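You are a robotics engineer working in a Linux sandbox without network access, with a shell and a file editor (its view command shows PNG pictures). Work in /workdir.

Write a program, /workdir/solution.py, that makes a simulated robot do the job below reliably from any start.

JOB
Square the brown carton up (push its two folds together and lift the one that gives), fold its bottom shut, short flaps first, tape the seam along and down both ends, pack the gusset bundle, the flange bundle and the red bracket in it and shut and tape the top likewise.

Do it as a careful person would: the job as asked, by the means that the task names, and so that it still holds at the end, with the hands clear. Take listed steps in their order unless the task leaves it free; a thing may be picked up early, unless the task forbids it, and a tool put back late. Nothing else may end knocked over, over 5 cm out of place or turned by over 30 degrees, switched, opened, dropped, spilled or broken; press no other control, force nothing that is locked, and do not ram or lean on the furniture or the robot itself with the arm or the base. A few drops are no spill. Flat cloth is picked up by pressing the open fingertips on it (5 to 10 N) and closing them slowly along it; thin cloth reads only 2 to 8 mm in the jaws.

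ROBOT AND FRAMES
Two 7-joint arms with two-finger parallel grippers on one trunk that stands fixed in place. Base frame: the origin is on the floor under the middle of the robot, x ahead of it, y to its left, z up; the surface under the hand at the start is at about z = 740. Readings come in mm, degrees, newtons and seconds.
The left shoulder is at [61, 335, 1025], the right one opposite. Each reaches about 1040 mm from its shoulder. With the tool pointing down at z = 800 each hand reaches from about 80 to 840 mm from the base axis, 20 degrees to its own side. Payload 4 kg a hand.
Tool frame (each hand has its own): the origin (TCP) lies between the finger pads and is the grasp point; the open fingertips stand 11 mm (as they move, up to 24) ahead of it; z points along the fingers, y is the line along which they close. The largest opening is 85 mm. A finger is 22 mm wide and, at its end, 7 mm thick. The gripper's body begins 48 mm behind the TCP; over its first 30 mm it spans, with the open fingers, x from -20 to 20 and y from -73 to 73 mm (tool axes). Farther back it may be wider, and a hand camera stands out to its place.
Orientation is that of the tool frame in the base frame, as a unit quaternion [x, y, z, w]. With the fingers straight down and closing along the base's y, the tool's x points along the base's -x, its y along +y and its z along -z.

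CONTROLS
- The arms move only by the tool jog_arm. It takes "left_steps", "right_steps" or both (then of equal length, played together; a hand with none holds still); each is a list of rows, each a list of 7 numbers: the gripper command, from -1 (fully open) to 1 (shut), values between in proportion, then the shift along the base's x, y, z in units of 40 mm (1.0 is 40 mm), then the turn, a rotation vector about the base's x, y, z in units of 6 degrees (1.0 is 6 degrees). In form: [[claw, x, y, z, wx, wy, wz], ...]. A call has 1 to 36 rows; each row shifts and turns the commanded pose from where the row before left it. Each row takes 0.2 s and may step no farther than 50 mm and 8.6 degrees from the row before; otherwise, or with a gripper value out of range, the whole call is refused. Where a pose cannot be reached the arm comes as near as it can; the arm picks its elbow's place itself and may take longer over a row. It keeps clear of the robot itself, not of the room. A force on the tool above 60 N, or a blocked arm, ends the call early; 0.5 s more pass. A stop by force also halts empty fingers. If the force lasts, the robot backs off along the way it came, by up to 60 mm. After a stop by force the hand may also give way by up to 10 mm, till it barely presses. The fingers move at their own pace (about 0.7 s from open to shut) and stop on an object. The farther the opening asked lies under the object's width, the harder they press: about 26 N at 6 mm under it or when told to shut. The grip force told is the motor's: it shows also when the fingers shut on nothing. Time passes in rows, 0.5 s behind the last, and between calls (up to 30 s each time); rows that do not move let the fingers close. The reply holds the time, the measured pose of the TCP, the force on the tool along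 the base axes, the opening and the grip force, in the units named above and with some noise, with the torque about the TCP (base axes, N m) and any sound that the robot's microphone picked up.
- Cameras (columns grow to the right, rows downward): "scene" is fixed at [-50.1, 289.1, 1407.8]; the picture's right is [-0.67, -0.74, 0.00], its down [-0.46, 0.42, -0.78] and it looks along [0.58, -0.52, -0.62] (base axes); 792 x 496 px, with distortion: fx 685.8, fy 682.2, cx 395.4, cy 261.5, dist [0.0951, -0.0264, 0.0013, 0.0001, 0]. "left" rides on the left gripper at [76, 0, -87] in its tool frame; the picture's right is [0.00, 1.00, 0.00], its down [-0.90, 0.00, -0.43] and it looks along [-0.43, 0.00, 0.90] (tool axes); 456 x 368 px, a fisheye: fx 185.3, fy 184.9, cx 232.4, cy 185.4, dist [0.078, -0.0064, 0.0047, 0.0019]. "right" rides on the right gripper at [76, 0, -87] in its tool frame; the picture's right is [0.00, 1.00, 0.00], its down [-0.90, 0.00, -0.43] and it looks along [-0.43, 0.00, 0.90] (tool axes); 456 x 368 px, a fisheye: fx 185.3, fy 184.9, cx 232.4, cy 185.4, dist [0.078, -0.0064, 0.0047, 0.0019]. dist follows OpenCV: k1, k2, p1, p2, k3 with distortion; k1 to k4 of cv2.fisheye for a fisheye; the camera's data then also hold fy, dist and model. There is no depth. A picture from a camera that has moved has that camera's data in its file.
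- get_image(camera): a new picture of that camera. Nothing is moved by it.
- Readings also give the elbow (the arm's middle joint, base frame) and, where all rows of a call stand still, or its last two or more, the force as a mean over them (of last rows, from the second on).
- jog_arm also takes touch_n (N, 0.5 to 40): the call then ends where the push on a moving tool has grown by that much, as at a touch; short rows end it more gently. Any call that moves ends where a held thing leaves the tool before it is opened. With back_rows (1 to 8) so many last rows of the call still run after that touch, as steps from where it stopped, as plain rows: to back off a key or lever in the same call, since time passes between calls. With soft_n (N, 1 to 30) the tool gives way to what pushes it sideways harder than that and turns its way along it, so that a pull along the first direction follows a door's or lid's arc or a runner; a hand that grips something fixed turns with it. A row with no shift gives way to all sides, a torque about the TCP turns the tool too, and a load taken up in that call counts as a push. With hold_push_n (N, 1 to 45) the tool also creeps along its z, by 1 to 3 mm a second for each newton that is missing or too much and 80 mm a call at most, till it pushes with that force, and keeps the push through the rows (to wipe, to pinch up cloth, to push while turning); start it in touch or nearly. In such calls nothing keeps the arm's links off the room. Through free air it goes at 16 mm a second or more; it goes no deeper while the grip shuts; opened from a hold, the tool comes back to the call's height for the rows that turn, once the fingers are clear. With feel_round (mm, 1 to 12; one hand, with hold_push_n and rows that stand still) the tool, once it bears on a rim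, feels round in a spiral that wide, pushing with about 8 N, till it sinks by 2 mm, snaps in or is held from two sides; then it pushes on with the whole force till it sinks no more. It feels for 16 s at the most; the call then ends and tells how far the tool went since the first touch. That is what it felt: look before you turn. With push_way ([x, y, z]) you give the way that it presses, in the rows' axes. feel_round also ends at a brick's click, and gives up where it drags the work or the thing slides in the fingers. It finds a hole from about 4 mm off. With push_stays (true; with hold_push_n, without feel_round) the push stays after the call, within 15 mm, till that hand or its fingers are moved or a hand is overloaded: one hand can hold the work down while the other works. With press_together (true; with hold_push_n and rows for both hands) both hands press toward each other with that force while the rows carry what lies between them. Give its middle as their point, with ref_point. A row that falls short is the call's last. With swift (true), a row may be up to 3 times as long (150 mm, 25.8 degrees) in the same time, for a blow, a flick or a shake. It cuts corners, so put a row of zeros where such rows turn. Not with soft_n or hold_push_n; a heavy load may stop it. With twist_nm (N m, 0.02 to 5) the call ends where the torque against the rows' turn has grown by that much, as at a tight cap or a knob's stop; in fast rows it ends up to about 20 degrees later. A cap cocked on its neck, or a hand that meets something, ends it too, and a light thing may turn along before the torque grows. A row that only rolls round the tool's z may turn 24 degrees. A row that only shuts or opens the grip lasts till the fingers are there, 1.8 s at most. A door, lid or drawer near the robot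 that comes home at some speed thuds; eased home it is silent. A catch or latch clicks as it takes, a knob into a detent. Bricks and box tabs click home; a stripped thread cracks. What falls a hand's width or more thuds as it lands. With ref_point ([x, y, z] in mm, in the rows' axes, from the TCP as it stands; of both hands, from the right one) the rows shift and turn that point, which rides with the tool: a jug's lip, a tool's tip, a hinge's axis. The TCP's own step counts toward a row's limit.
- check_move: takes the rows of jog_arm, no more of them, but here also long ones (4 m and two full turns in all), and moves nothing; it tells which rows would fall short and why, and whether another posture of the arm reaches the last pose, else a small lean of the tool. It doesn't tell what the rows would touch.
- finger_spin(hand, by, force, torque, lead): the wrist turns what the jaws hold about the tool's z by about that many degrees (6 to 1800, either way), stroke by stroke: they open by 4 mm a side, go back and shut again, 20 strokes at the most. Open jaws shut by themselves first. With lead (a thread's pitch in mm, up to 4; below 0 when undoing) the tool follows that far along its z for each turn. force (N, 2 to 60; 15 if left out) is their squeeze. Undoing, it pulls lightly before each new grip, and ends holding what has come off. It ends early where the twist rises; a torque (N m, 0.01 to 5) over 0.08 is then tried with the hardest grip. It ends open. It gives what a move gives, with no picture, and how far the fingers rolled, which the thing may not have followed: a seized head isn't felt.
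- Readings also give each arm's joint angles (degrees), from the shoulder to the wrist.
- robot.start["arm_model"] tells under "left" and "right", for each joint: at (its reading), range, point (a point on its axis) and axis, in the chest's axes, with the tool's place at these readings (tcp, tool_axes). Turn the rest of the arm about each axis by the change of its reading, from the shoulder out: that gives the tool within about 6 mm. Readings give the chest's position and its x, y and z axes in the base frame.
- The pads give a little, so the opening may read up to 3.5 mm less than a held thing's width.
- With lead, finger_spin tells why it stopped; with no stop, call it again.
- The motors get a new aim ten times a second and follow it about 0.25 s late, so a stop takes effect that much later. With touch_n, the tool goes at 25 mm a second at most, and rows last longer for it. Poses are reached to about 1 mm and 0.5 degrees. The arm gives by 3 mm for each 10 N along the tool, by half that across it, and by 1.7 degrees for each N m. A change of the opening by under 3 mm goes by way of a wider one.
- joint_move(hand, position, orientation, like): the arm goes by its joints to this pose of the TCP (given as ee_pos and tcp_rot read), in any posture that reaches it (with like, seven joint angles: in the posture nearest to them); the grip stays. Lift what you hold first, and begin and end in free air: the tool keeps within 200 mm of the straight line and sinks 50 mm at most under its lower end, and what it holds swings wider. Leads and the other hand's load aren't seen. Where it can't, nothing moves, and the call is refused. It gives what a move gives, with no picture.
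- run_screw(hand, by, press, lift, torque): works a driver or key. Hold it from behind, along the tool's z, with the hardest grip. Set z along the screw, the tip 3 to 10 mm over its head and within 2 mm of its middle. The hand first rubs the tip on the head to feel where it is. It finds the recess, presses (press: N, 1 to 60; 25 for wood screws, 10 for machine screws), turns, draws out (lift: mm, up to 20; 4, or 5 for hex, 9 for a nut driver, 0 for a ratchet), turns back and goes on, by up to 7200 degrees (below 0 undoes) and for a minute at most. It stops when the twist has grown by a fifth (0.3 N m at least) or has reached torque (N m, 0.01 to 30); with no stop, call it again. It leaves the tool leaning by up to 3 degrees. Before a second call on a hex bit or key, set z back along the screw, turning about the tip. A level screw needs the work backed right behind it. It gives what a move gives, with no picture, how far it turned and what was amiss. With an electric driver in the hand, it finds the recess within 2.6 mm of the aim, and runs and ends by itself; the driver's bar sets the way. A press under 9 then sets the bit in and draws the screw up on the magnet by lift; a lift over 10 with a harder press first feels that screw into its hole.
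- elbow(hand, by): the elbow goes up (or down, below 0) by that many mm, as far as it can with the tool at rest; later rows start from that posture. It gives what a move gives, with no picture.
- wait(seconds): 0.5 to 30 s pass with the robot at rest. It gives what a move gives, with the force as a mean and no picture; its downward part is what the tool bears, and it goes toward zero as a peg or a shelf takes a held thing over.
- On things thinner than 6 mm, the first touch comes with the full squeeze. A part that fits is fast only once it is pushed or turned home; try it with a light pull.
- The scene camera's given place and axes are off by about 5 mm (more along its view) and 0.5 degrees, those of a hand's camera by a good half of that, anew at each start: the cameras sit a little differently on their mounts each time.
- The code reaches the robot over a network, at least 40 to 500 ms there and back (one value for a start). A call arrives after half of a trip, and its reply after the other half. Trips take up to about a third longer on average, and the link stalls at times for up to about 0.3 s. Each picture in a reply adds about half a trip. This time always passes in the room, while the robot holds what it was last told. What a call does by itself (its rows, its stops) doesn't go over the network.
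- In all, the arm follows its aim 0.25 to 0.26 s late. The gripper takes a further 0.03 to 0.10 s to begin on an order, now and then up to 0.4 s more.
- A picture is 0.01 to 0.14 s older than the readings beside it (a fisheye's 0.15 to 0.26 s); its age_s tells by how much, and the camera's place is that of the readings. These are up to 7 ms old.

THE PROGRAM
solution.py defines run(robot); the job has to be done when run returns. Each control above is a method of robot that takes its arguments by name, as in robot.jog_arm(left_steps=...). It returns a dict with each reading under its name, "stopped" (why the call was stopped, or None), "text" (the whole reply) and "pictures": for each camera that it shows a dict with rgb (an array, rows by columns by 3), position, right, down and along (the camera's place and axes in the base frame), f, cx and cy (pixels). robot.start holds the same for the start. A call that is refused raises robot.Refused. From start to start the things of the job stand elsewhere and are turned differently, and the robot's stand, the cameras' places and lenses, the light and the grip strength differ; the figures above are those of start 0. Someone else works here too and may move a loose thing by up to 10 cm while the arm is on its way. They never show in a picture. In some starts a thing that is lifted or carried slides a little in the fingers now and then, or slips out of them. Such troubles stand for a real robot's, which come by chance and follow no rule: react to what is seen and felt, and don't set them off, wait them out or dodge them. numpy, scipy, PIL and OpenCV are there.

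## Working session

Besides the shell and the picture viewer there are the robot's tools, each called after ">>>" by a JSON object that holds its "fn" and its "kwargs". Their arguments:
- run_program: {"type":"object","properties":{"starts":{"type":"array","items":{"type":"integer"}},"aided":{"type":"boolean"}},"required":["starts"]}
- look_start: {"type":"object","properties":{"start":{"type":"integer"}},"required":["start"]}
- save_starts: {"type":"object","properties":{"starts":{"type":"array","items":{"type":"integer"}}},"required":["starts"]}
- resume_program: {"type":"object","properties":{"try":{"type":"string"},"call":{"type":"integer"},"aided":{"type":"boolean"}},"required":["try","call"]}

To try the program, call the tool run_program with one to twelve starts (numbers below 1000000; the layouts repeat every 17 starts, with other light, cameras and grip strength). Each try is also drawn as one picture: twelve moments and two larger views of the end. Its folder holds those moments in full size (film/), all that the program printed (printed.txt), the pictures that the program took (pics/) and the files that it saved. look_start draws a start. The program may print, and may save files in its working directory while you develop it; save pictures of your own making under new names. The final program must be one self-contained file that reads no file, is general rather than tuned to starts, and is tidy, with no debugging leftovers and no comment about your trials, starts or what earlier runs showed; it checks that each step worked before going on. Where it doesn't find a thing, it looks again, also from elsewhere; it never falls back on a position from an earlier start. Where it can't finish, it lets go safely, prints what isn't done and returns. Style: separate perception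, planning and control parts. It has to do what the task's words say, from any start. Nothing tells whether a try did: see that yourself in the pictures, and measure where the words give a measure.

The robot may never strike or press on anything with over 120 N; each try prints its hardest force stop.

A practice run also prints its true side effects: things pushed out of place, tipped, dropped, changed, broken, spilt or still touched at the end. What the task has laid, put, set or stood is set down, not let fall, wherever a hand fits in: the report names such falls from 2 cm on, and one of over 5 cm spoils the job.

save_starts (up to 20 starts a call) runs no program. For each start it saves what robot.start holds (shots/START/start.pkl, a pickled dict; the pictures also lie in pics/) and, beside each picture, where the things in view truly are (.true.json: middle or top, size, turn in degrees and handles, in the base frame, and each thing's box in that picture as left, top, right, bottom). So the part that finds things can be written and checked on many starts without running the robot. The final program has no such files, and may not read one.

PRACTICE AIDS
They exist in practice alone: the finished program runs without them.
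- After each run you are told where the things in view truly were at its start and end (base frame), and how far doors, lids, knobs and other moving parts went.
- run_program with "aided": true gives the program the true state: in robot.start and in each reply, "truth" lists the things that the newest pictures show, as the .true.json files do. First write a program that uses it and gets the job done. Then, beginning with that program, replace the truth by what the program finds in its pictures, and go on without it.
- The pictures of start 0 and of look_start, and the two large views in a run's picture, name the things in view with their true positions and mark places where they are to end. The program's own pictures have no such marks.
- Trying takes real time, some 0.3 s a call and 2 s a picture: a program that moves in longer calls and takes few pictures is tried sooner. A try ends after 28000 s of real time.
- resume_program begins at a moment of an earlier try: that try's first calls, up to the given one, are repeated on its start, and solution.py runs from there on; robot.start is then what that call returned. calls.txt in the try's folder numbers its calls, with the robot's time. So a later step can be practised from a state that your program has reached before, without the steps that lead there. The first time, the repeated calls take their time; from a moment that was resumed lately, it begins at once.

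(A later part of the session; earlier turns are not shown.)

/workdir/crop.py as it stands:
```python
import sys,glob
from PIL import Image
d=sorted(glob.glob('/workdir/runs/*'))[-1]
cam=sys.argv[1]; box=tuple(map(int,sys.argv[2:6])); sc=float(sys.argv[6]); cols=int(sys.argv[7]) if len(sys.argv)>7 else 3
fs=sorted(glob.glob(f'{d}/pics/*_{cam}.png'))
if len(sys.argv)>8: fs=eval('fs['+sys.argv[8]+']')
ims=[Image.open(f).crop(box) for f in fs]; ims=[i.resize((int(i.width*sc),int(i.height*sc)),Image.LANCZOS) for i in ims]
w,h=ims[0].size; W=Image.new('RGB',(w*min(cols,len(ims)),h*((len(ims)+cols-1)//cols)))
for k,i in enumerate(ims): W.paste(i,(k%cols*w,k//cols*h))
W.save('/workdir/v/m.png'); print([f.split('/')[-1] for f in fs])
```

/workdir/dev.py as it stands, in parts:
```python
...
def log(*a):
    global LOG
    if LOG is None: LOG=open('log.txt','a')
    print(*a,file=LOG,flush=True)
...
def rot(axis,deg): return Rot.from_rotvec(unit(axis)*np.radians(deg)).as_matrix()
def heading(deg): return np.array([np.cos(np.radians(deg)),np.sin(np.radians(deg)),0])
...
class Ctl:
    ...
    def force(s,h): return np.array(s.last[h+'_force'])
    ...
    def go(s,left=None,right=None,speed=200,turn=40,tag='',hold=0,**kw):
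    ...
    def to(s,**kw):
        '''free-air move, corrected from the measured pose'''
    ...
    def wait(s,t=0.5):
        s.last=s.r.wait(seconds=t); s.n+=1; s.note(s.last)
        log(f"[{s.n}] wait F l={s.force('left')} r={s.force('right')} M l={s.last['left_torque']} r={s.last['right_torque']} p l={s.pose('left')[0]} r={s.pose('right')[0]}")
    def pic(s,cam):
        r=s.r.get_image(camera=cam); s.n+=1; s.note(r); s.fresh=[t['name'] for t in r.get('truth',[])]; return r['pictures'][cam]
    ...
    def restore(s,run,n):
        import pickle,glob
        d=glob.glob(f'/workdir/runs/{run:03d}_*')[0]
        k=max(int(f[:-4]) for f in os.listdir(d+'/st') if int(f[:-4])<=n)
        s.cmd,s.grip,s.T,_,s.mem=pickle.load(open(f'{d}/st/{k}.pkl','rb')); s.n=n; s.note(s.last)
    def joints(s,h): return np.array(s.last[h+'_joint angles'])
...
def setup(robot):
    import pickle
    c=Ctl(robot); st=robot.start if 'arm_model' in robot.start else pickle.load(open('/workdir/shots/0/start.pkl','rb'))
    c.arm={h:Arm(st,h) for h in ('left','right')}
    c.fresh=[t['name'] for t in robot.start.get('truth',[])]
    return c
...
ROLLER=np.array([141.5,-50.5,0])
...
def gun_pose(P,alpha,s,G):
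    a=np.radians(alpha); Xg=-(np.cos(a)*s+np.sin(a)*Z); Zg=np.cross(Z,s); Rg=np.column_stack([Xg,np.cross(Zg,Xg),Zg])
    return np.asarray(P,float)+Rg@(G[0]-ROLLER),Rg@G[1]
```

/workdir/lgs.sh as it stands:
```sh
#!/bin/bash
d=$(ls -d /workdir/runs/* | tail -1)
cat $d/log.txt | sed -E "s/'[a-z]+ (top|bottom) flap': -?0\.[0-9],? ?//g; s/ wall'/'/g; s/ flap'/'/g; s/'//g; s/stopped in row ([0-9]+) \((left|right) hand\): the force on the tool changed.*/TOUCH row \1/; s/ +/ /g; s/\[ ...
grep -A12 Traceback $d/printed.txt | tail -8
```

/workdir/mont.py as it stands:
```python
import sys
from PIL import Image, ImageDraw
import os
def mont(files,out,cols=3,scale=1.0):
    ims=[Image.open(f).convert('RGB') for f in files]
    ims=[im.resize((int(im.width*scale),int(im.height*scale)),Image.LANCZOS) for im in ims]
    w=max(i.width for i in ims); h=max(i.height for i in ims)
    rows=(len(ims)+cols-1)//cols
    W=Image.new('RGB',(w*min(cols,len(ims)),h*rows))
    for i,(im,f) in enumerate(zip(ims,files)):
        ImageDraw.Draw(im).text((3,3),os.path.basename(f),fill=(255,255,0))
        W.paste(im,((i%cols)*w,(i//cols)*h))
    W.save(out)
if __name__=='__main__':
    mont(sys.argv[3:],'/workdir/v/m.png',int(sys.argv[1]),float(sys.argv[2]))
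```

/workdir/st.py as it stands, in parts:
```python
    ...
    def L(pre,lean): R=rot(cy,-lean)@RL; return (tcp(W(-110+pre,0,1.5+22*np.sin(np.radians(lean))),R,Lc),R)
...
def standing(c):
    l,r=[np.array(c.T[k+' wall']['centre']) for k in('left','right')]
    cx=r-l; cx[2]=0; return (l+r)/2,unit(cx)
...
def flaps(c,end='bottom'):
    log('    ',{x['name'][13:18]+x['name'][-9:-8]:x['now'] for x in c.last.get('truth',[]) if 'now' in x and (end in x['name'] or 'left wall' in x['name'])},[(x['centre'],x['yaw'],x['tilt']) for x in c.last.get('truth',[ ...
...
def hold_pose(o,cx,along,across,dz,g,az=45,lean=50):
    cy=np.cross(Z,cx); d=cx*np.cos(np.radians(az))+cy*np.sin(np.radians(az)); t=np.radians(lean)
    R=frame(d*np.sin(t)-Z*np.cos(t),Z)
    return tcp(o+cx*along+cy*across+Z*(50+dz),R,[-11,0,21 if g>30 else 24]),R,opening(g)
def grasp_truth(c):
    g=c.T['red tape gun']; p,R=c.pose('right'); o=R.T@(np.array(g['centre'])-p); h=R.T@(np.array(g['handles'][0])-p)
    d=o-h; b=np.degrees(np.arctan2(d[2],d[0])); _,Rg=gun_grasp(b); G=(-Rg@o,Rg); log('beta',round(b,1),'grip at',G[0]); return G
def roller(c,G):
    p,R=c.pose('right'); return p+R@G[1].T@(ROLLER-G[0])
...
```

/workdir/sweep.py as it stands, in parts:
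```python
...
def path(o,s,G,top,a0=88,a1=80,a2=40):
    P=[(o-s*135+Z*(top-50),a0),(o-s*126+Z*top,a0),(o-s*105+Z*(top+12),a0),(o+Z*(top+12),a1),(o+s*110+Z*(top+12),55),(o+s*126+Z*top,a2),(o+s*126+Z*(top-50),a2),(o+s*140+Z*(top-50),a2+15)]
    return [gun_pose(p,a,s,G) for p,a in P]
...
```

>>> {"fn": "resume_program", "kwargs": {"try": "035_start10", "call": 109, "aided": true}}

```text
start 10: the program ran to its end; ended at 282 s after 11 calls; force stops 0; side effects: pc carton back bottom is still touched; pc carton front bottom is still touched; pc gun is still touched; picture: runs/036_start10/film.png
truly, at the start (base frame, mm): brown carton middle [458.0, -94.0, 742.0], turned -76.0 degrees; gusset bundle middle [661.0, 126.0, 754.0], turned 86.0 degrees; brown carton inside top [417.0, -104.0, 818.0], turned -76.0 degrees; flange bundle middle [567.0, 133.0, 757.0], turned 86.0 degrees; red bracket middle [472.0, 140.0, 763.0], turned 86.0 degrees; brown carton back wall middle [494.0, -240.0, 751.0], turned to 178.0 degrees (shut 90.0, open 0.0); brown carton back bottom flap middle [410.0, -260.0, 751.0], turned to 0.0 degrees (shut 90.0, open 0.0); green goods tray middle [567.0, 133.0, 745.0], turned 86.0 degrees; brown carton back top flap middle [577.0, -219.0, 751.0], turned to 0.0 degrees (shut 90.0, open 0.0); brown carton front bottom flap middle [374.0, -115.0, 742.0], turned to 0.0 degrees (shut 90.0, open 0.0); carton leaflet middle [754.0, -243.0, 873.0], turned -85.0 degrees; brown carton left wall middle [449.0, -60.0, 748.0], turned to 2.0 degrees (shut 90.0, open 0.0); brown carton front top flap middle [542.0, -74.0, 742.0], turned to 0.0 degrees (shut 90.0, open 0.0); brown carton left bottom flap middle [369.0, -80.0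, 748.0], turned to 0.0 degrees (shut 90.0, open 0.0); red tape gun middle [450.0, -487.0, 769.0], turned 13.0 degrees; brown carton left top flap middle [530.0, -40.0, 748.0], turned to 0.0 degrees (shut 90.0, open 0.0)
truly, at the end (base frame, mm): brown carton middle [372.0, -150.0, 864.0], turned -148.0 degrees; gusset bundle middle [661.0, 126.0, 754.0], turned 86.0 degrees; brown carton inside top [412.0, -215.0, 906.0], turned -148.0 degrees; flange bundle middle [567.0, 133.0, 757.0], turned 86.0 degrees; red bracket middle [472.0, 140.0, 763.0], turned 86.0 degrees; brown carton right bottom flap middle [350.0, -254.0, 904.0], turned to 96.1 degrees (shut 90.0, open 0.0); brown carton front bottom flap middle [392.0, -183.0, 912.0], turned to 90.7 degrees (shut 90.0, open 0.0); brown carton back bottom flap middle [434.0, -248.0, 912.0], turned to 90.6 degrees (shut 90.0, open 0.0); brown carton right wall middle [318.0, -274.0, 864.0], turned to 90.4 degrees (shut 90.0, open 0.0); red tape gun middle [573.0, -113.0, 1018.0], turned 29.0 degrees; brown carton back wall middle [454.0, -280.0, 864.0], turned to 89.6 degrees (shut 90.0, open 0.0); brown carton left bottom flap middle [476.0, -177.0, 904.0], turned to 95.7 degrees (shut 90.0, open 0.0); brown carton right top flap middle [318.0, -274.0, 781.0], turned to -0.0 degrees (shut 90.0, open 0.0); brown carton front top flap middle [372.0, -150.0, 778.0], turned to 0.4 degrees (shut 90.0, open 0.0); brown carton back top flap middle [453.0, -280.0, 778.0], turned to 1.1 degrees (shut 90.0, open 0.0); brown carton left wall middle [508.0, -157.0, 864.0], turned to 90.4 degrees (shut 90.0, open 0.0)
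truly, parts that move: brown carton back wall turns from 90 (shut) to 0 (open) degrees: 178 at the start, 89.1 to 178 on the way, 89.6 at the end; brown carton back bottom flap turns from 90 (shut) to 0 (open) degrees: 0 at the start, 0 to 90.6 on the way, 90.6 at the end; brown carton back top flap turns from 90 (shut) to 0 (open) degrees: 0 at the start, 0 to 1.1 on the way, 1.1 at the end; brown carton front bottom flap turns from 90 (shut) to 0 (open) degrees: 0 at the start, 0 to 90.7 on the way, 90.7 at the end; brown carton left wall turns from 90 (shut) to 0 (open) degrees: 2 at the start, 2 to 90.9 on the way, 90.4 at the end; brown carton front top flap turns from 90 (shut) to 0 (open) degrees: 0 at the start, 0 to 1.1 on the way, 0.4 at the end; brown carton left bottom flap turns from 90 (shut) to 0 (open) degrees: 0 at the start, 0 to 95.7 on the way, 95.7 at the end; brown carton left top flap turns from 90 (shut) to 0 (open) degrees: 0 at the start, 0 to 0 on the way, -0 at the end
```

```bash
cd /workdir; ./lgs.sh 220; python3 mont.py 2 1 $(ls runs/036*/pics/*.png)
```

```text
beta 47.9 grip at [-56.4 -17.5 2.3]
[412.5 -215. 864. ] [-0.8 -0.5 0. ] [643.3 -492.6 794.8]
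[110] t=257.9 | r p=[466.7 -501.2 1009.6] e=[-1.6 -0.5 0.5] F=[0.1 -0.2 -4. ] 
[-38.1 10.9 -6. 105.1 -16.9 50.9 54.7]
[111] t=261.9 | r p=[474. -344.9 1211.1] e=[0.3 -0.4 -0.1] F=[0.8 0.1 -4.5] 
[-35.2 29.5 -16.4 55.2 -34.7 117.7 -41.7] [503.5 -323.1 1013.8]
beta 47.9 grip at [-55.5 -17.8 2.2]
[112] t=264.1 | r p=[538.3 -137.3 1203.8] e=[-1. 1.2 -0.8] F=[-0.2 -0.7 -3.5] 
[-6.7 36.8 -16.4 42. -34.1 110.1 -71.2] [539.5 -134.4 1003.2]
[113] t=265.9 | r p=[559.4 -125.2 1073.3] e=[-2.3 -0.7 0.9] F=[-0.3 0.5 -3.5] 
[-2.9 45. -13.6 49.8 -29.5 102.4 -67.9] [533.1 -138.3 874.8]
beta 48.0 grip at [-55.6 -17.8 2.4]
[115] jmove t=277.0 left e=[-0.4 0.4 -0.2] like=[37.8 31.7 -10.1 89.2 -56.1 44. 94.7] q=[37.1 31.9 -11.4 89.1 -55.2 43.5 94. ] 
[116] t=278.4 | l p=[355.3 -242.8 1006.2] e=[0.1 0.5 0.3] F=[0.3 -0.6 -0.9] 
[117] hold t=281.4 | l p=[355.7 -244. 927.8] e=[0.5 -0.7 9.9] F=[-0.5 1. 14.7] 
 {rightt: 96.1, frontt: 90.7, back t: 90.6, left t: 95.7, left l: 90.4} [([372.0, -150.0, 864.0], -148.0, 90)]
[33.8 41.1 -16.5 95.6 -66.8 33.9 113.3]
```

View /workdir/v/m.png

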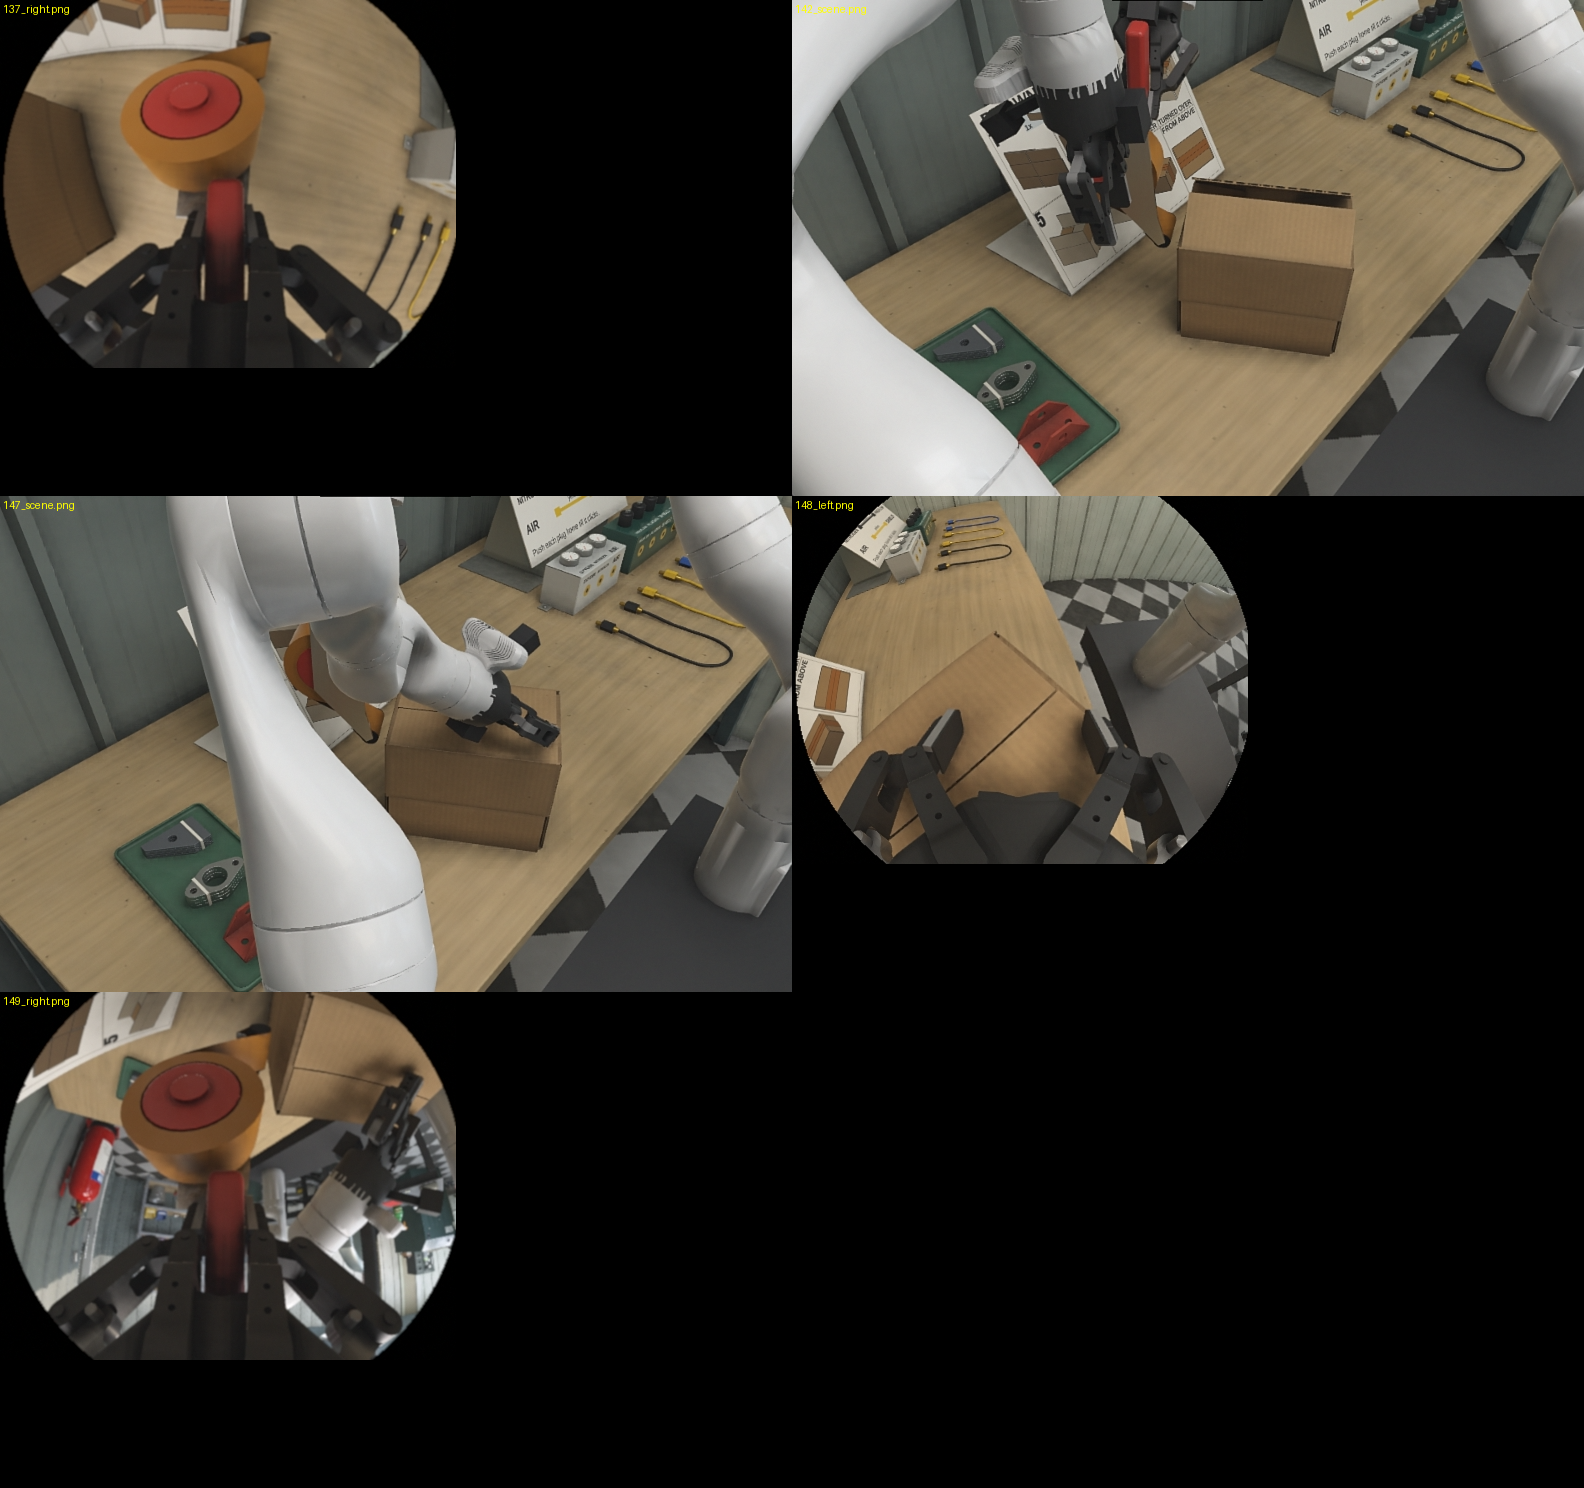

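```bash
cd /workdir; cat > solution.py <<'E'
import sys; sys.path.insert(0,'/workdir')
from st import *
def run(robot):
    c=setup(robot); c.restore(36,120); G=grasp_truth(c)
    o,s=standing(c); s=heading(-148); n=np.cross(Z,s); B=np.array([s,n,Z])
    P=lambda a,z:o+s*a+Z*z
    def rep(): log('      roller',B@(roller(c,G)-o),'F',B@(c.force('right')+Z*4.3),'L',B@c.force('left'),c.joints('right')[5])
    def gun(a,z,al=89,**kw):
        c.go(right=gun_pose(P(a,z),al,s,G),**dict(dict(speed=30,turn=15,hold=3,tag=f'{a} {z} {al}'),**kw)); rep()
    def by(a,z,push,way,al=None,speed=30,hold=2):
        p,R=c.cmd['right']; d=s*a+Z*z
        c.go(right=(p+d,R),speed=speed,hold=hold,hold_push_n=push,push_way=[float(v) for v in way],tag=f'by {a} {z} {push}'); rep()
    gun(-132,0); gun(-128,0)
    by(0,0,5.2,s,hold=15); c.wait(1); rep()
    by(0,20,5.2,s); c.pic('right')
    by(0,22,5.2,s); c.pic('right'); c.wait(1); rep(); grasp_truth(c)
E
```

```text
(no output)
```

>>> {"fn": "resume_program", "kwargs": {"try": "036_start10", "call": 120, "aided": true}}

```text
start 10: the program ran to its end; ended at 296 s after 9 calls; force stops 0; side effects: pc carton back bottom is still touched; pc carton front bottom is still touched; pc gun is still touched; picture: runs/037_start10/film.png
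truly, at the start (base frame, mm): brown carton middle [458.0, -94.0, 742.0], turned -76.0 degrees; gusset bundle middle [661.0, 126.0, 754.0], turned 86.0 degrees; brown carton inside top [417.0, -104.0, 818.0], turned -76.0 degrees; flange bundle middle [567.0, 133.0, 757.0], turned 86.0 degrees; red bracket middle [472.0, 140.0, 763.0], turned 86.0 degrees; brown carton back wall middle [494.0, -240.0, 751.0], turned to 178.0 degrees (shut 90.0, open 0.0); brown carton back bottom flap middle [410.0, -260.0, 751.0], turned to 0.0 degrees (shut 90.0, open 0.0); green goods tray middle [567.0, 133.0, 745.0], turned 86.0 degrees; brown carton back top flap middle [577.0, -219.0, 751.0], turned to 0.0 degrees (shut 90.0, open 0.0); brown carton front bottom flap middle [374.0, -115.0, 742.0], turned to 0.0 degrees (shut 90.0, open 0.0); carton leaflet middle [754.0, -243.0, 873.0], turned -85.0 degrees; brown carton left wall middle [449.0, -60.0, 748.0], turned to 2.0 degrees (shut 90.0, open 0.0); brown carton front top flap middle [542.0, -74.0, 742.0], turned to 0.0 degrees (shut 90.0, open 0.0); brown carton left bottom flap middle [369.0, -80.0, 748.0], turned to 0.0 degrees (shut 90.0, open 0.0); red tape gun middle [450.0, -487.0, 769.0], turned 13.0 degrees; brown carton left top flap middle [530.0, -40.0, 748.0], turned to 0.0 degrees (shut 90.0, open 0.0)
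truly, at the end (base frame, mm): brown carton middle [371.0, -150.0, 865.0], turned -148.0 degrees; gusset bundle middle [661.0, 126.0, 754.0], turned 86.0 degrees; brown carton inside top [411.0, -216.0, 907.0], turned -148.0 degrees; flange bundle middle [567.0, 133.0, 757.0], turned 86.0 degrees; red bracket middle [472.0, 140.0, 763.0], turned 86.0 degrees; brown carton right bottom flap middle [349.0, -254.0, 904.0], turned to 96.1 degrees (shut 90.0, open 0.0); brown carton front bottom flap middle [391.0, -183.0, 912.0], turned to 90.7 degrees (shut 90.0, open 0.0); brown carton back bottom flap middle [432.0, -248.0, 912.0], turned to 90.6 degrees (shut 90.0, open 0.0); brown carton right wall middle [317.0, -274.0, 864.0], turned to 90.2 degrees (shut 90.0, open 0.0); red tape gun middle [556.0, -127.0, 1050.0], turned 30.0 degrees; brown carton back wall middle [453.0, -281.0, 865.0], turned to 89.8 degrees (shut 90.0, open 0.0); brown carton left bottom flap middle [475.0, -177.0, 906.0], turned to 95.7 degrees (shut 90.0, open 0.0); brown carton right top flap middle [317.0, -274.0, 781.0], turned to -0.0 degrees (shut 90.0, open 0.0); brown carton front top flap middle [372.0, -150.0, 778.0], turned to 0.4 degrees (shut 90.0, open 0.0); brown carton back top flap middle [453.0, -280.0, 778.0], turned to 1.1 degrees (shut 90.0, open 0.0); brown carton left wall middle [507.0, -157.0, 865.0], turned to 90.2 degrees (shut 90.0, open 0.0)
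truly, parts that move: brown carton back wall turns from 90 (shut) to 0 (open) degrees: 178 at the start, 89.4 to 178 on the way, 89.8 at the end; brown carton back bottom flap turns from 90 (shut) to 0 (open) degrees: 0 at the start, 0 to 90.6 on the way, 90.6 at the end; brown carton back top flap turns from 90 (shut) to 0 (open) degrees: 0 at the start, 0 to 1.1 on the way, 1.1 at the end; brown carton front bottom flap turns from 90 (shut) to 0 (open) degrees: 0 at the start, 0 to 90.7 on the way, 90.7 at the end; brown carton left wall turns from 90 (shut) to 0 (open) degrees: 2 at the start, 2 to 90.6 on the way, 90.2 at the end; brown carton front top flap turns from 90 (shut) to 0 (open) degrees: 0 at the start, 0 to 0.4 on the way, 0.4 at the end; brown carton left bottom flap turns from 90 (shut) to 0 (open) degrees: 0 at the start, 0 to 95.7 on the way, 95.7 at the end; brown carton left top flap turns from 90 (shut) to 0 (open) degrees: 0 at the start, 0 to 0 on the way, -0 at the end
```

```bash
cd /workdir; ./lgs.sh 260; python3 crop.py right 150 0 400 150 2.5 2
```

```text
beta 47.7 grip at [-55.9 -17.1 2.9]
[121] -132 0 89 t=283.7 | r p=[551.4 -133.2 1063. ] e=[-0.4 -1.1 1. ] F=[0.1 -0.2 -4. ] 
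 roller [-131.4 0.9 1. ] F [0. 0.2 0.3] L [-0.3 -1. 15.6] 100.4
[122] -128 0 89 t=285.1 | r p=[548.1 -134.7 1061.9] e=[-0.3 -0.4 -0.1] F=[0.8 0.1 -4.5] 
 roller [-127.7 0.4 -0.1] F [-0.7 0.3 -0.2] L [-0.8 -0.5 14.9] 99.9
 SOUND [heard: rip] {heard: rip}
[123] by 0 0 5.2 t=288.9 | r p=[540.9 -138.9 1062.7] e=[-7.5 -4.6 0.7] er=1.7 F=[3.2 1.6 -3.9] RESYNC 
 roller [-124.9 0.4 -0.1] F [-3.6 0.3 0.4] L [0.1 -1. 15.5] 97.7
[124] wait F l=[-0.8 -0.5 15. ] r=[3.2 2. -5.2] M l=[0.05, 0.23, 0.09] r=[0.42, -0.6, -0.06] p l=[355.4 -244.2 927.7] r=[540.9 -138.9 1062.7]
 roller [-124.7 0. -0.1] F [-3.8 -0. -0.9] L [0.9 0. 15. ] 97.7
 SOUND [heard: rip] {heard: rip}
[125] by 0 20 5.2 t=292.3 | r p=[540.3 -139.3 1082.5] e=[-0.6 -0.4 -0.2] F=[4.3 1.9 -5. ] RESYNC 
 roller [-124.3 0.7 19.7] F [-4.7 0.7 -0.7] L [0.5 -1.6 15.2] 100.2
 SOUND [heard: rip] {heard: rip}
[127] by 0 22 5.2 t=294.3 | r p=[540. -139.7 1104.6] e=[-0.3 -0.4 0.1] F=[3.9 2.3 -4.5] RESYNC 
 roller [-124.1 0.4 41.8] F [-4.5 0.1 -0.2] L [1. 0.2 14.9] 103.3
[129] wait F l=[-1.1 -0.6 15.7] r=[3.8 1.8 -4.6] M l=[0.06, 0.22, 0.08] r=[0.36, -0.64, -0.04] p l=[354.6 -244.7 928. ] r=[539.9 -139.6 1104.6]
 roller [-124. 0.2 41.8] F [-4.2 0.5 -0.3] L [1.3 -0.1 15.7] 103.3
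beta 47.8 grip at [-55.5 -17.7 2.1]
['151_right.png', '158_right.png', '160_right.png']
```

View /workdir/v/m.png

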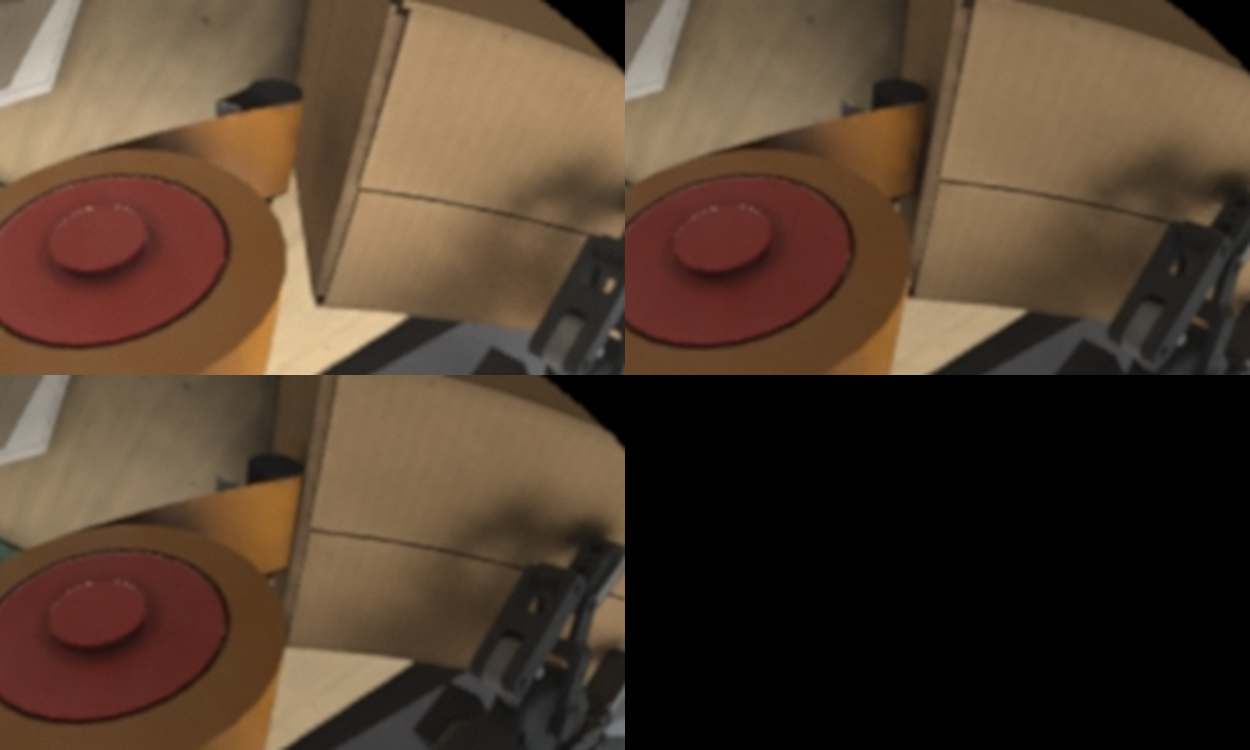

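```bash
cd /workdir; cat > tp.py <<'E'
from st import *
class Tp:
    def __init__(t,c,G,o,s): t.c,t.G,t.o,t.s=c,G,np.array(o,float),s; t.B=np.array([s,np.cross(Z,s),Z])
    def P(t,a,z): return t.o+t.s*a+Z*z
    def rep(t): c=t.c; log('      roller',t.B@(roller(c,t.G)-t.o),'F',t.B@(c.force('right')+Z*4.3),'L',t.B@c.force('left'),c.joints('right')[[3,5]])
    def gun(t,*L,**kw):
        t.c.go(right=[gun_pose(t.P(a,z),al,t.s,t.G) for a,z,al in L],**dict(dict(speed=30,turn=15,hold=3,tag=str(L[-1])),**kw)); t.rep()
    def by(t,a,z,push,way,dal=0,speed=30,hold=2):
        c=t.c; p,R=c.cmd['right']; r=p+R@t.G[1].T@(ROLLER-t.G[0]); n=max(1,int(abs(dal)/3)); L=[]
        for k in range(1,n+1):
            Q=rot(t.B[1],-dal*k/n); L.append((r+(t.s*a+Z*z)*k/n+Q@(p-r),Q@R))
        c.go(right=L,speed=speed,turn=15,hold=hold,hold_push_n=push,push_way=[float(v) for v in way],tag=f'by {a} {z} {dal} {push}'); t.rep()
E
cat > solution.py <<'E'
import sys; sys.path.insert(0,'/workdir')
from tp import *
def run(robot):
    c=setup(robot); c.restore(37,129); G=grasp_truth(c)
    o=np.array([411.5,-215.5,864]); s=heading(-148); t=Tp(c,G,o,s)
    # stand back at the commanded pose
    p,R=c.cmd['right']; log(t.B@(p+R@G[1].T@(ROLLER-G[0])-o))
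    t.gun((-117,46,89)); t.gun((-115,54,89)); t.gun((-111,60,89)); t.gun((-100,58,89)); t.gun((-45,57,89)); c.pic('right')
    p,R,g=hold_pose(o,s,70,0,30,85); n=t.B[1]
    c.go(left=[(p,R,g),(p-n*130+Z*30,R,g)],speed=100,hold=2); t.rep(); c.pic('scene'); flaps(c)
    t.gun((-40,57,89)); t.gun((20,57,75),speed=60); t.gun((60,56,55),speed=60); t.gun((95,55,36),speed=60); c.pic('scene'); c.pic('left'); c.pic('right')
    p,R,g=hold_pose(o,s,0,0,30,85)
    c.to(left=(p,R,g)); c.go(left=hold_pose(o,s,0,0,-12,85),speed=50,hold=3); t.rep(); flaps(c)
E
```

```text
(no output)
```

>>> {"fn": "resume_program", "kwargs": {"try": "037_start10", "call": 129, "aided": true}}

```text
start 10: the program ran to its end; ended at 324 s after 17 calls; force stops 0; side effects: pc carton back bottom is still touched; pc carton front bottom is still touched; pc gun is still touched; picture: runs/038_start10/film.png
truly, at the start (base frame, mm): brown carton middle [458.0, -94.0, 742.0], turned -76.0 degrees; gusset bundle middle [661.0, 126.0, 754.0], turned 86.0 degrees; brown carton inside top [417.0, -104.0, 818.0], turned -76.0 degrees; flange bundle middle [567.0, 133.0, 757.0], turned 86.0 degrees; red bracket middle [472.0, 140.0, 763.0], turned 86.0 degrees; brown carton back wall middle [494.0, -240.0, 751.0], turned to 178.0 degrees (shut 90.0, open 0.0); brown carton back bottom flap middle [410.0, -260.0, 751.0], turned to 0.0 degrees (shut 90.0, open 0.0); green goods tray middle [567.0, 133.0, 745.0], turned 86.0 degrees; brown carton back top flap middle [577.0, -219.0, 751.0], turned to 0.0 degrees (shut 90.0, open 0.0); brown carton front bottom flap middle [374.0, -115.0, 742.0], turned to 0.0 degrees (shut 90.0, open 0.0); carton leaflet middle [754.0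, -243.0, 873.0], turned -85.0 degrees; brown carton left wall middle [449.0, -60.0, 748.0], turned to 2.0 degrees (shut 90.0, open 0.0); brown carton front top flap middle [542.0, -74.0, 742.0], turned to 0.0 degrees (shut 90.0, open 0.0); brown carton left bottom flap middle [369.0, -80.0, 748.0], turned to 0.0 degrees (shut 90.0, open 0.0); red tape gun middle [450.0, -487.0, 769.0], turned 13.0 degrees; brown carton left top flap middle [530.0, -40.0, 748.0], turned to 0.0 degrees (shut 90.0, open 0.0)
truly, at the end (base frame, mm): brown carton middle [372.0, -150.0, 864.0], turned -148.0 degrees; gusset bundle middle [661.0, 126.0, 754.0], turned 86.0 degrees; brown carton inside top [412.0, -215.0, 906.0], turned -148.0 degrees; flange bundle middle [567.0, 133.0, 757.0], turned 86.0 degrees; red bracket middle [472.0, 140.0, 763.0], turned 86.0 degrees; brown carton front bottom flap middle [392.0, -182.0, 912.0], turned to 90.7 degrees (shut 90.0, open 0.0); brown carton back bottom flap middle [433.0, -248.0, 912.0], turned to 90.7 degrees (shut 90.0, open 0.0); brown carton left bottom flap middle [475.0, -176.0, 904.0], turned to 95.9 degrees (shut 90.0, open 0.0); brown carton right bottom flap middle [349.0, -254.0, 904.0], turned to 96.1 degrees (shut 90.0, open 0.0); red tape gun middle [257.0, -311.0, 1047.0], turned 31.0 degrees; brown carton back wall middle [453.0, -280.0, 864.0], turned to 89.9 degrees (shut 90.0, open 0.0); brown carton left wall middle [508.0, -156.0, 864.0], turned to 90.1 degrees (shut 90.0, open 0.0); brown carton right wall middle [317.0, -274.0, 864.0], turned to 90.1 degrees (shut 90.0, open 0.0); brown carton front top flap middle [372.0, -150.0, 778.0], turned to 0.4 degrees (shut 90.0, open 0.0); brown carton back top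 flap middle [452.0, -280.0, 778.0], turned to 1.0 degrees (shut 90.0, open 0.0); brown carton left top flap middle [508.0, -156.0, 782.0], turned to -0.0 degrees (shut 90.0, open 0.0)
truly, parts that move: brown carton back wall turns from 90 (shut) to 0 (open) degrees: 178 at the start, 89.6 to 178 on the way, 89.9 at the end; brown carton back bottom flap turns from 90 (shut) to 0 (open) degrees: 0 at the start, 0 to 90.7 on the way, 90.7 at the end; brown carton back top flap turns from 90 (shut) to 0 (open) degrees: 0 at the start, 0 to 1.2 on the way, 1 at the end; brown carton front bottom flap turns from 90 (shut) to 0 (open) degrees: 0 at the start, 0 to 90.7 on the way, 90.7 at the end; brown carton left wall turns from 90 (shut) to 0 (open) degrees: 2 at the start, 2 to 90.4 on the way, 90.1 at the end; brown carton front top flap turns from 90 (shut) to 0 (open) degrees: 0 at the start, 0 to 0.7 on the way, 0.4 at the end; brown carton left bottom flap turns from 90 (shut) to 0 (open) degrees: 0 at the start, 0 to 95.9 on the way, 95.9 at the end; brown carton left top flap turns from 90 (shut) to 0 (open) degrees: 0 at the start, 0 to 0 on the way, -0 at the end
```

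```bash
cd /workdir; ./lgs.sh 200 | grep -v '^\[.*e=\[.\{0,30\}\] F=\[[^]]*\] $' ; python3 mont.py 3 0.8 $(ls runs/038*/pics/*.png | tail -5)
```

```text
beta 47.9 grip at [-55.4 -18. 2.3]
[-126.1 1.2 42.3]
[130] (-117, 46, 89) t=297.5 | r p=[537.7 -140.4 1109.1] e=[1.1 -0.4 1.6] er=1.2 F=[6.8 3.8 -4.4] 
 roller [-121.6 0.9 47.1] F [-7.8 0.4 -0.1] L [3.9 1.1 14.2] [52.9 104. ]
 SOUND [heard: rip] {heard: rip}
 roller [-116.2 0.1 57.5] F [-6. 0.6 4.9] L [0.1 -1.3 15.1] [51.2 106. ]
[132] (-111, 60, 89) t=300.7 | r p=[529.7 -145. 1121.8] e=[-1.8 -1.8 0.3] er=2.0 F=[-0.8 -0.2 -2.5] 
 roller [-101.6 0.1 61.5] F [0.8 -0.3 1.8] L [-0.2 -0.3 14.9] [49.5 108.6]
 SOUND [heard: rip] {heard: rip}
[133] (-100, 58, 89) t=302.3 | r p=[519.8 -150.2 1122.2] e=[-2.4 -1.2 2.7] er=1.9 F=[0.7 -0.2 3.5] 
 roller [-91. -0.7 61.8] F [-0.5 0.5 7.8] L [-0.6 -1.2 15.2] [52.9 107.4]
 SOUND [heard: rip, rip] {heard: rip, rip}
[134] (-45, 57, 89) t=305.5 | r p=[473.3 -179.8 1121.8] e=[-2.3 -1.6 3.3] er=1.9 F=[0.1 0.4 6.9] 
 roller [-35.9 -0.2 61.4] F [-0.3 -0.3 11.2] L [1. -0.7 15.5] [65.5 105. ]
 roller [-35.4 -0.3 61.5] F [-1.6 -0.4 10.2] L [0. -0.5 -0.5] [65.5 105.1]
 {frontt: 90.7, rightt: 96.1, back t: 90.7, left t: 95.9, left l: 90.1} [([372.0, -150.0, 864.0], -148.0, 90)]
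[138] (-40, 57, 89) t=310.3 | r p=[469.3 -182.3 1121.9] e=[-2. -1.5 3.4] er=1.9 F=[0.7 0.5 6.6] 
 roller [-31.1 -0.2 61.5] F [-0.9 -0.1 10.9] L [1.1 -0.1 0.6] [66.5 104.9]
 SOUND [heard: rip, rip] {heard: rip, rip}
 roller [22.9 -0.4 61.4] F [-2.6 0.1 15.9] L [0.3 0.4 -0.2] [93. 98.]
 SOUND [heard: rip] {heard: rip}
[140] (60, 56, 55) t=316.7 | r p=[286.4 -297.7 1103.3] e=[-2.3 -2.7 3.3] er=1.1 F=[1.6 1. 11.8] 
 roller [60. 1.4 61. ] F [-1.9 -0. 16.1] L [-0.1 0.3 -0.1] [114.8 100.3]
 SOUND [heard: rip] {heard: rip}
[141] (95, 55, 36) t=319.7 | r p=[210.4 -342.3 1064. ] e=[-2.9 -0.2 2.9] er=1.2 F=[1.5 0.2 7.1] 
 roller [94.8 -1. 60.7] F [-1.4 0.6 11.4] L [0.5 0.3 -0.3] [125.9 102.2]
 roller [95.4 -0.8 60.4] F [-0.9 1.2 10.9] L [0.4 -0.8 7.5] [125.9 102.2]
 {frontt: 90.7, back t: 90.7, left t: 95.9, rightt: 96.1, left l: 90.1} [([372.0, -150.0, 864.0], -148.0, 90)]
```

View /workdir/v/m.png

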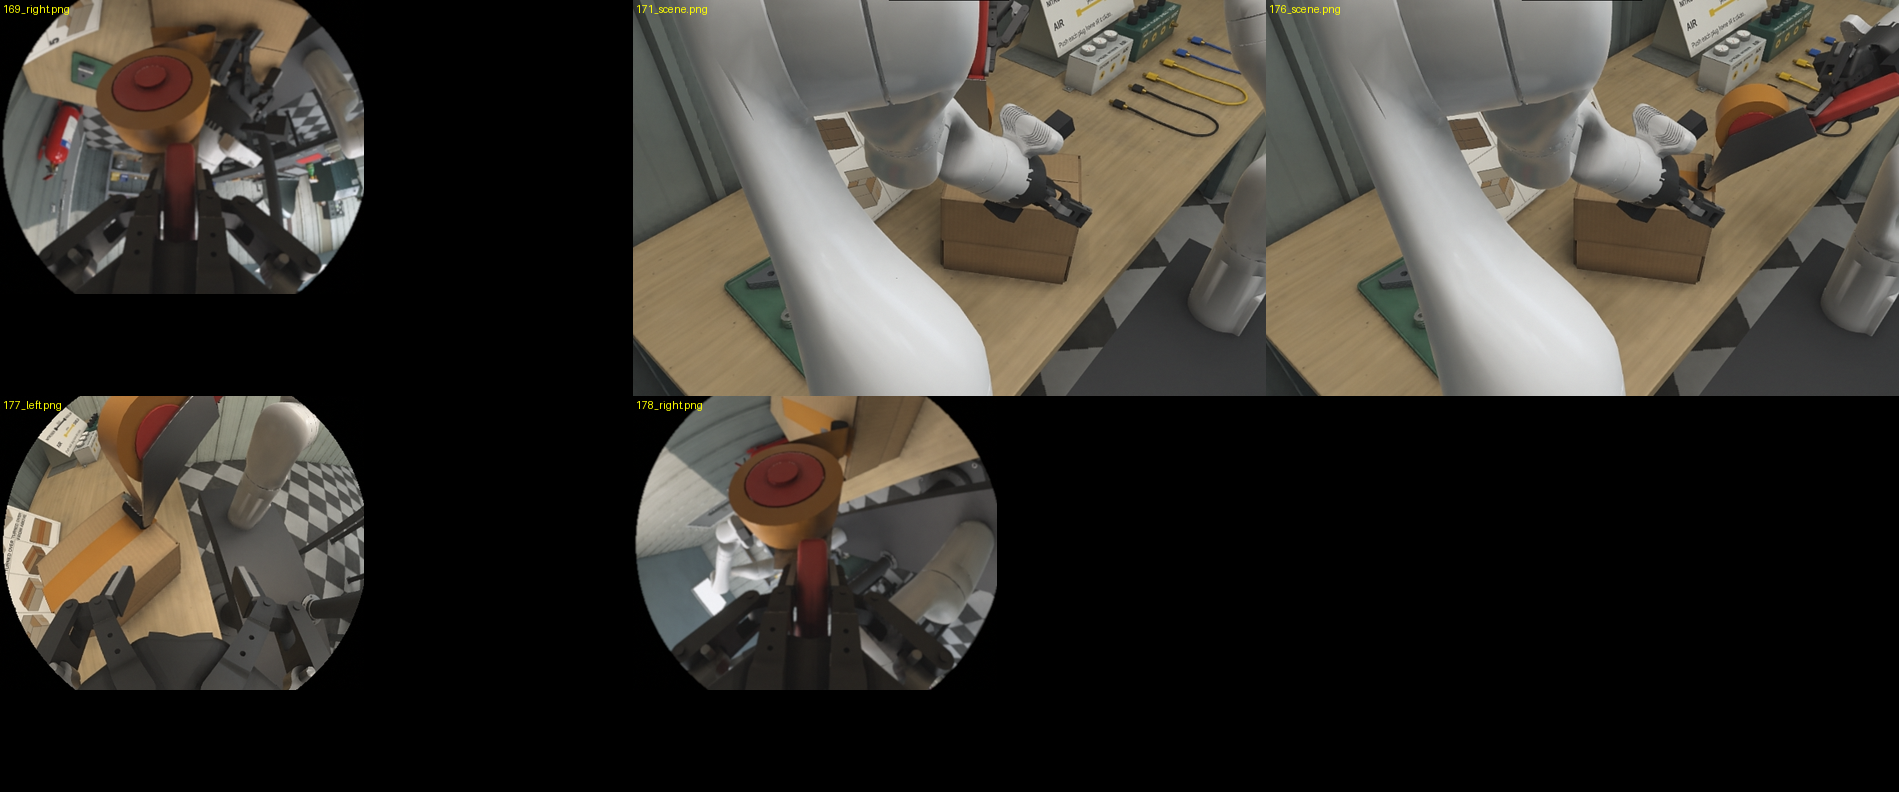

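```bash
cd /workdir; cat > solution.py <<'E'
import sys; sys.path.insert(0,'/workdir')
from tp import *
def run(robot):
    c=setup(robot); c.restore(38,146); G=grasp_truth(c)
    o=np.array([412,-215.,864]); s=heading(-148); t=Tp(c,G,o,s)
    c.go(left=hold_pose(o,s,0,0,-20,85),speed=50,hold=2)
    t.gun((105,57,30)); t.gun((113,55,28)); t.gun((117,50,26)); t.gun((118,42,25)); t.gun((118,20,25)); t.gun((118,-5,25)); c.pic('scene')
    for al in (35,42,47,52,57,62):
        t.gun((118,-5,al)); c.pic('scene'); c.pic('right')
E
```

```text
(no output)
```

>>> {"fn": "resume_program", "kwargs": {"try": "038_start10", "call": 146, "aided": true}}

```text
start 10: the program ran to its end; ended at 351 s after 26 calls; force stops 0; side effects: pc carton back bottom is still touched; pc carton front bottom is still touched; pc gun is still touched; picture: runs/039_start10/film.png
truly, at the start (base frame, mm): brown carton middle [458.0, -94.0, 742.0], turned -76.0 degrees; gusset bundle middle [661.0, 126.0, 754.0], turned 86.0 degrees; brown carton inside top [417.0, -104.0, 818.0], turned -76.0 degrees; flange bundle middle [567.0, 133.0, 757.0], turned 86.0 degrees; red bracket middle [472.0, 140.0, 763.0], turned 86.0 degrees; brown carton back wall middle [494.0, -240.0, 751.0], turned to 178.0 degrees (shut 90.0, open 0.0); brown carton back bottom flap middle [410.0, -260.0, 751.0], turned to 0.0 degrees (shut 90.0, open 0.0); green goods tray middle [567.0, 133.0, 745.0], turned 86.0 degrees; brown carton back top flap middle [577.0, -219.0, 751.0], turned to 0.0 degrees (shut 90.0, open 0.0); brown carton front bottom flap middle [374.0, -115.0, 742.0], turned to 0.0 degrees (shut 90.0, open 0.0); carton leaflet middle [754.0, -243.0, 873.0], turned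 -85.0 degrees; brown carton left wall middle [449.0, -60.0, 748.0], turned to 2.0 degrees (shut 90.0, open 0.0); brown carton front top flap middle [542.0, -74.0, 742.0], turned to 0.0 degrees (shut 90.0, open 0.0); brown carton left bottom flap middle [369.0, -80.0, 748.0], turned to 0.0 degrees (shut 90.0, open 0.0); red tape gun middle [450.0, -487.0, 769.0], turned 13.0 degrees; brown carton left top flap middle [530.0, -40.0, 748.0], turned to 0.0 degrees (shut 90.0, open 0.0)
truly, at the end (base frame, mm): brown carton middle [375.0, -149.0, 864.0], turned -148.0 degrees; gusset bundle middle [661.0, 126.0, 754.0], turned 86.0 degrees; brown carton inside top [415.0, -215.0, 906.0], turned -148.0 degrees; flange bundle middle [567.0, 133.0, 757.0], turned 86.0 degrees; red bracket middle [472.0, 140.0, 763.0], turned 86.0 degrees; brown carton front bottom flap middle [395.0, -182.0, 912.0], turned to 90.7 degrees (shut 90.0, open 0.0); brown carton back bottom flap middle [436.0, -247.0, 912.0], turned to 90.7 degrees (shut 90.0, open 0.0); brown carton left bottom flap middle [478.0, -176.0, 904.0], turned to 95.9 degrees (shut 90.0, open 0.0); brown carton right bottom flap middle [352.0, -253.0, 904.0], turned to 96.3 degrees (shut 90.0, open 0.0); red tape gun middle [285.0, -295.0, 1007.0], turned 32.0 degrees; brown carton back wall middle [456.0, -280.0, 864.0], turned to 90.0 degrees (shut 90.0, open 0.0); brown carton left wall middle [510.0, -156.0, 864.0], turned to 90.0 degrees (shut 90.0, open 0.0); brown carton right wall middle [320.0, -274.0, 864.0], turned to 90.0 degrees (shut 90.0, open 0.0); brown carton front top flap middle [375.0, -149.0, 778.0], turned to -0.3 degrees (shut 90.0, open 0.0); brown carton back top flap middle [455.0, -279.0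, 778.0], turned to 1.7 degrees (shut 90.0, open 0.0); brown carton left top flap middle [510.0, -156.0, 781.0], turned to -0.0 degrees (shut 90.0, open 0.0)
truly, parts that move: brown carton back wall turns from 90 (shut) to 0 (open) degrees: 178 at the start, 89.8 to 178 on the way, 90 at the end; brown carton back bottom flap turns from 90 (shut) to 0 (open) degrees: 0 at the start, 0 to 90.7 on the way, 90.7 at the end; brown carton back top flap turns from 90 (shut) to 0 (open) degrees: 0 at the start, 0 to 1.7 on the way, 1.7 at the end; brown carton front bottom flap turns from 90 (shut) to 0 (open) degrees: 0 at the start, 0 to 90.7 on the way, 90.7 at the end; brown carton left wall turns from 90 (shut) to 0 (open) degrees: 2 at the start, 2 to 90.2 on the way, 90 at the end; brown carton front top flap turns from 90 (shut) to 0 (open) degrees: 0 at the start, -0.4 to 0.7 on the way, -0.3 at the end; brown carton left bottom flap turns from 90 (shut) to 0 (open) degrees: 0 at the start, 0 to 95.9 on the way, 95.9 at the end; brown carton left top flap turns from 90 (shut) to 0 (open) degrees: 0 at the start, 0 to 0 on the way, -0 at the end
```

```bash
cd /workdir; ./lgs.sh 200 | cut -c1-130 | sed -E 's/ t=.*//' ; python3 crop.py right 150 0 400 150 1.8 3 -6:
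```

```text
beta 47.5 grip at [-55.7 -18.4 2.6]
[147]
[148] (105, 57, 30)
 roller [106.2 0.1 60.8] F [-1.1 -0. 9.1] L [1.6 -1.1 16.3] [126.7 101.6]
[149] (113, 55, 28)
 roller [118.7 -0.3 54.9] F [2.6 -0.2 7.8] L [1. -0.3 16.9] [126.6 100.9]
[150] (117, 50, 26)
 roller [125.3 -0.1 43.8] F [0.6 -0.5 0.7] L [1.7 -0. 16.5] [126.7 98.9]
 SOUND [heard: rip] {heard: rip}
[151] (118, 42, 25)
 roller [125.3 -0.2 39.4] F [2.5 1. 3.1] L [0.9 -1.6 16.6] [127.2 97.5]
[152] (118, 20, 25)
 roller [124.7 -0.4 15. ] F [-1.2 0. -0.1] L [-1.3 -0.1 16.4] [128.3 93. ]
[153] (118, -5, 25)
 roller [124.6 -0. -9.3] F [0.2 -0.2 -0.2] L [-1.7 -0.6 16.7] [129. 88.7]
[155] (118, -5, 35)
 roller [124.6 -0.4 -9.1] F [0.8 -0.6 -0.6] L [-1.1 -0.5 17.4] [129.1 91.2]
[158] (118, -5, 42)
 roller [126.4 0.3 -8.4] F [-0.1 0.3 0.1] L [-0.8 -0.9 16.8] [127.8 92.7]
[161] (118, -5, 47)
 roller [126.2 0.6 -7.8] F [-0.6 -0.2 -0.3] L [-0.8 -1.3 16.8] [126.2 93.5]
[164] (118, -5, 52)
 roller [126.2 0.4 -8.2] F [-0.2 0.1 0.2] L [-1.4 -1.1 16.8] [124.2 93.9]
 SOUND [heard: snap] {heard: snap}
[167] (118, -5, 57)
 roller [128.9 -0.1 -7.5] F [3.3 0.2 3. ] L [-2.2 -0.7 16. ] [121.8 94.2]
[170] (118, -5, 62)
 roller [134.6 -0.1 -6.2] F [8.8 -0.7 7.7] L [-2.3 -0.6 17. ] [118.4 94.6]
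['194_right.png', '197_right.png', '200_right.png', '203_right.png', '206_right.png', '209_right.png']
```

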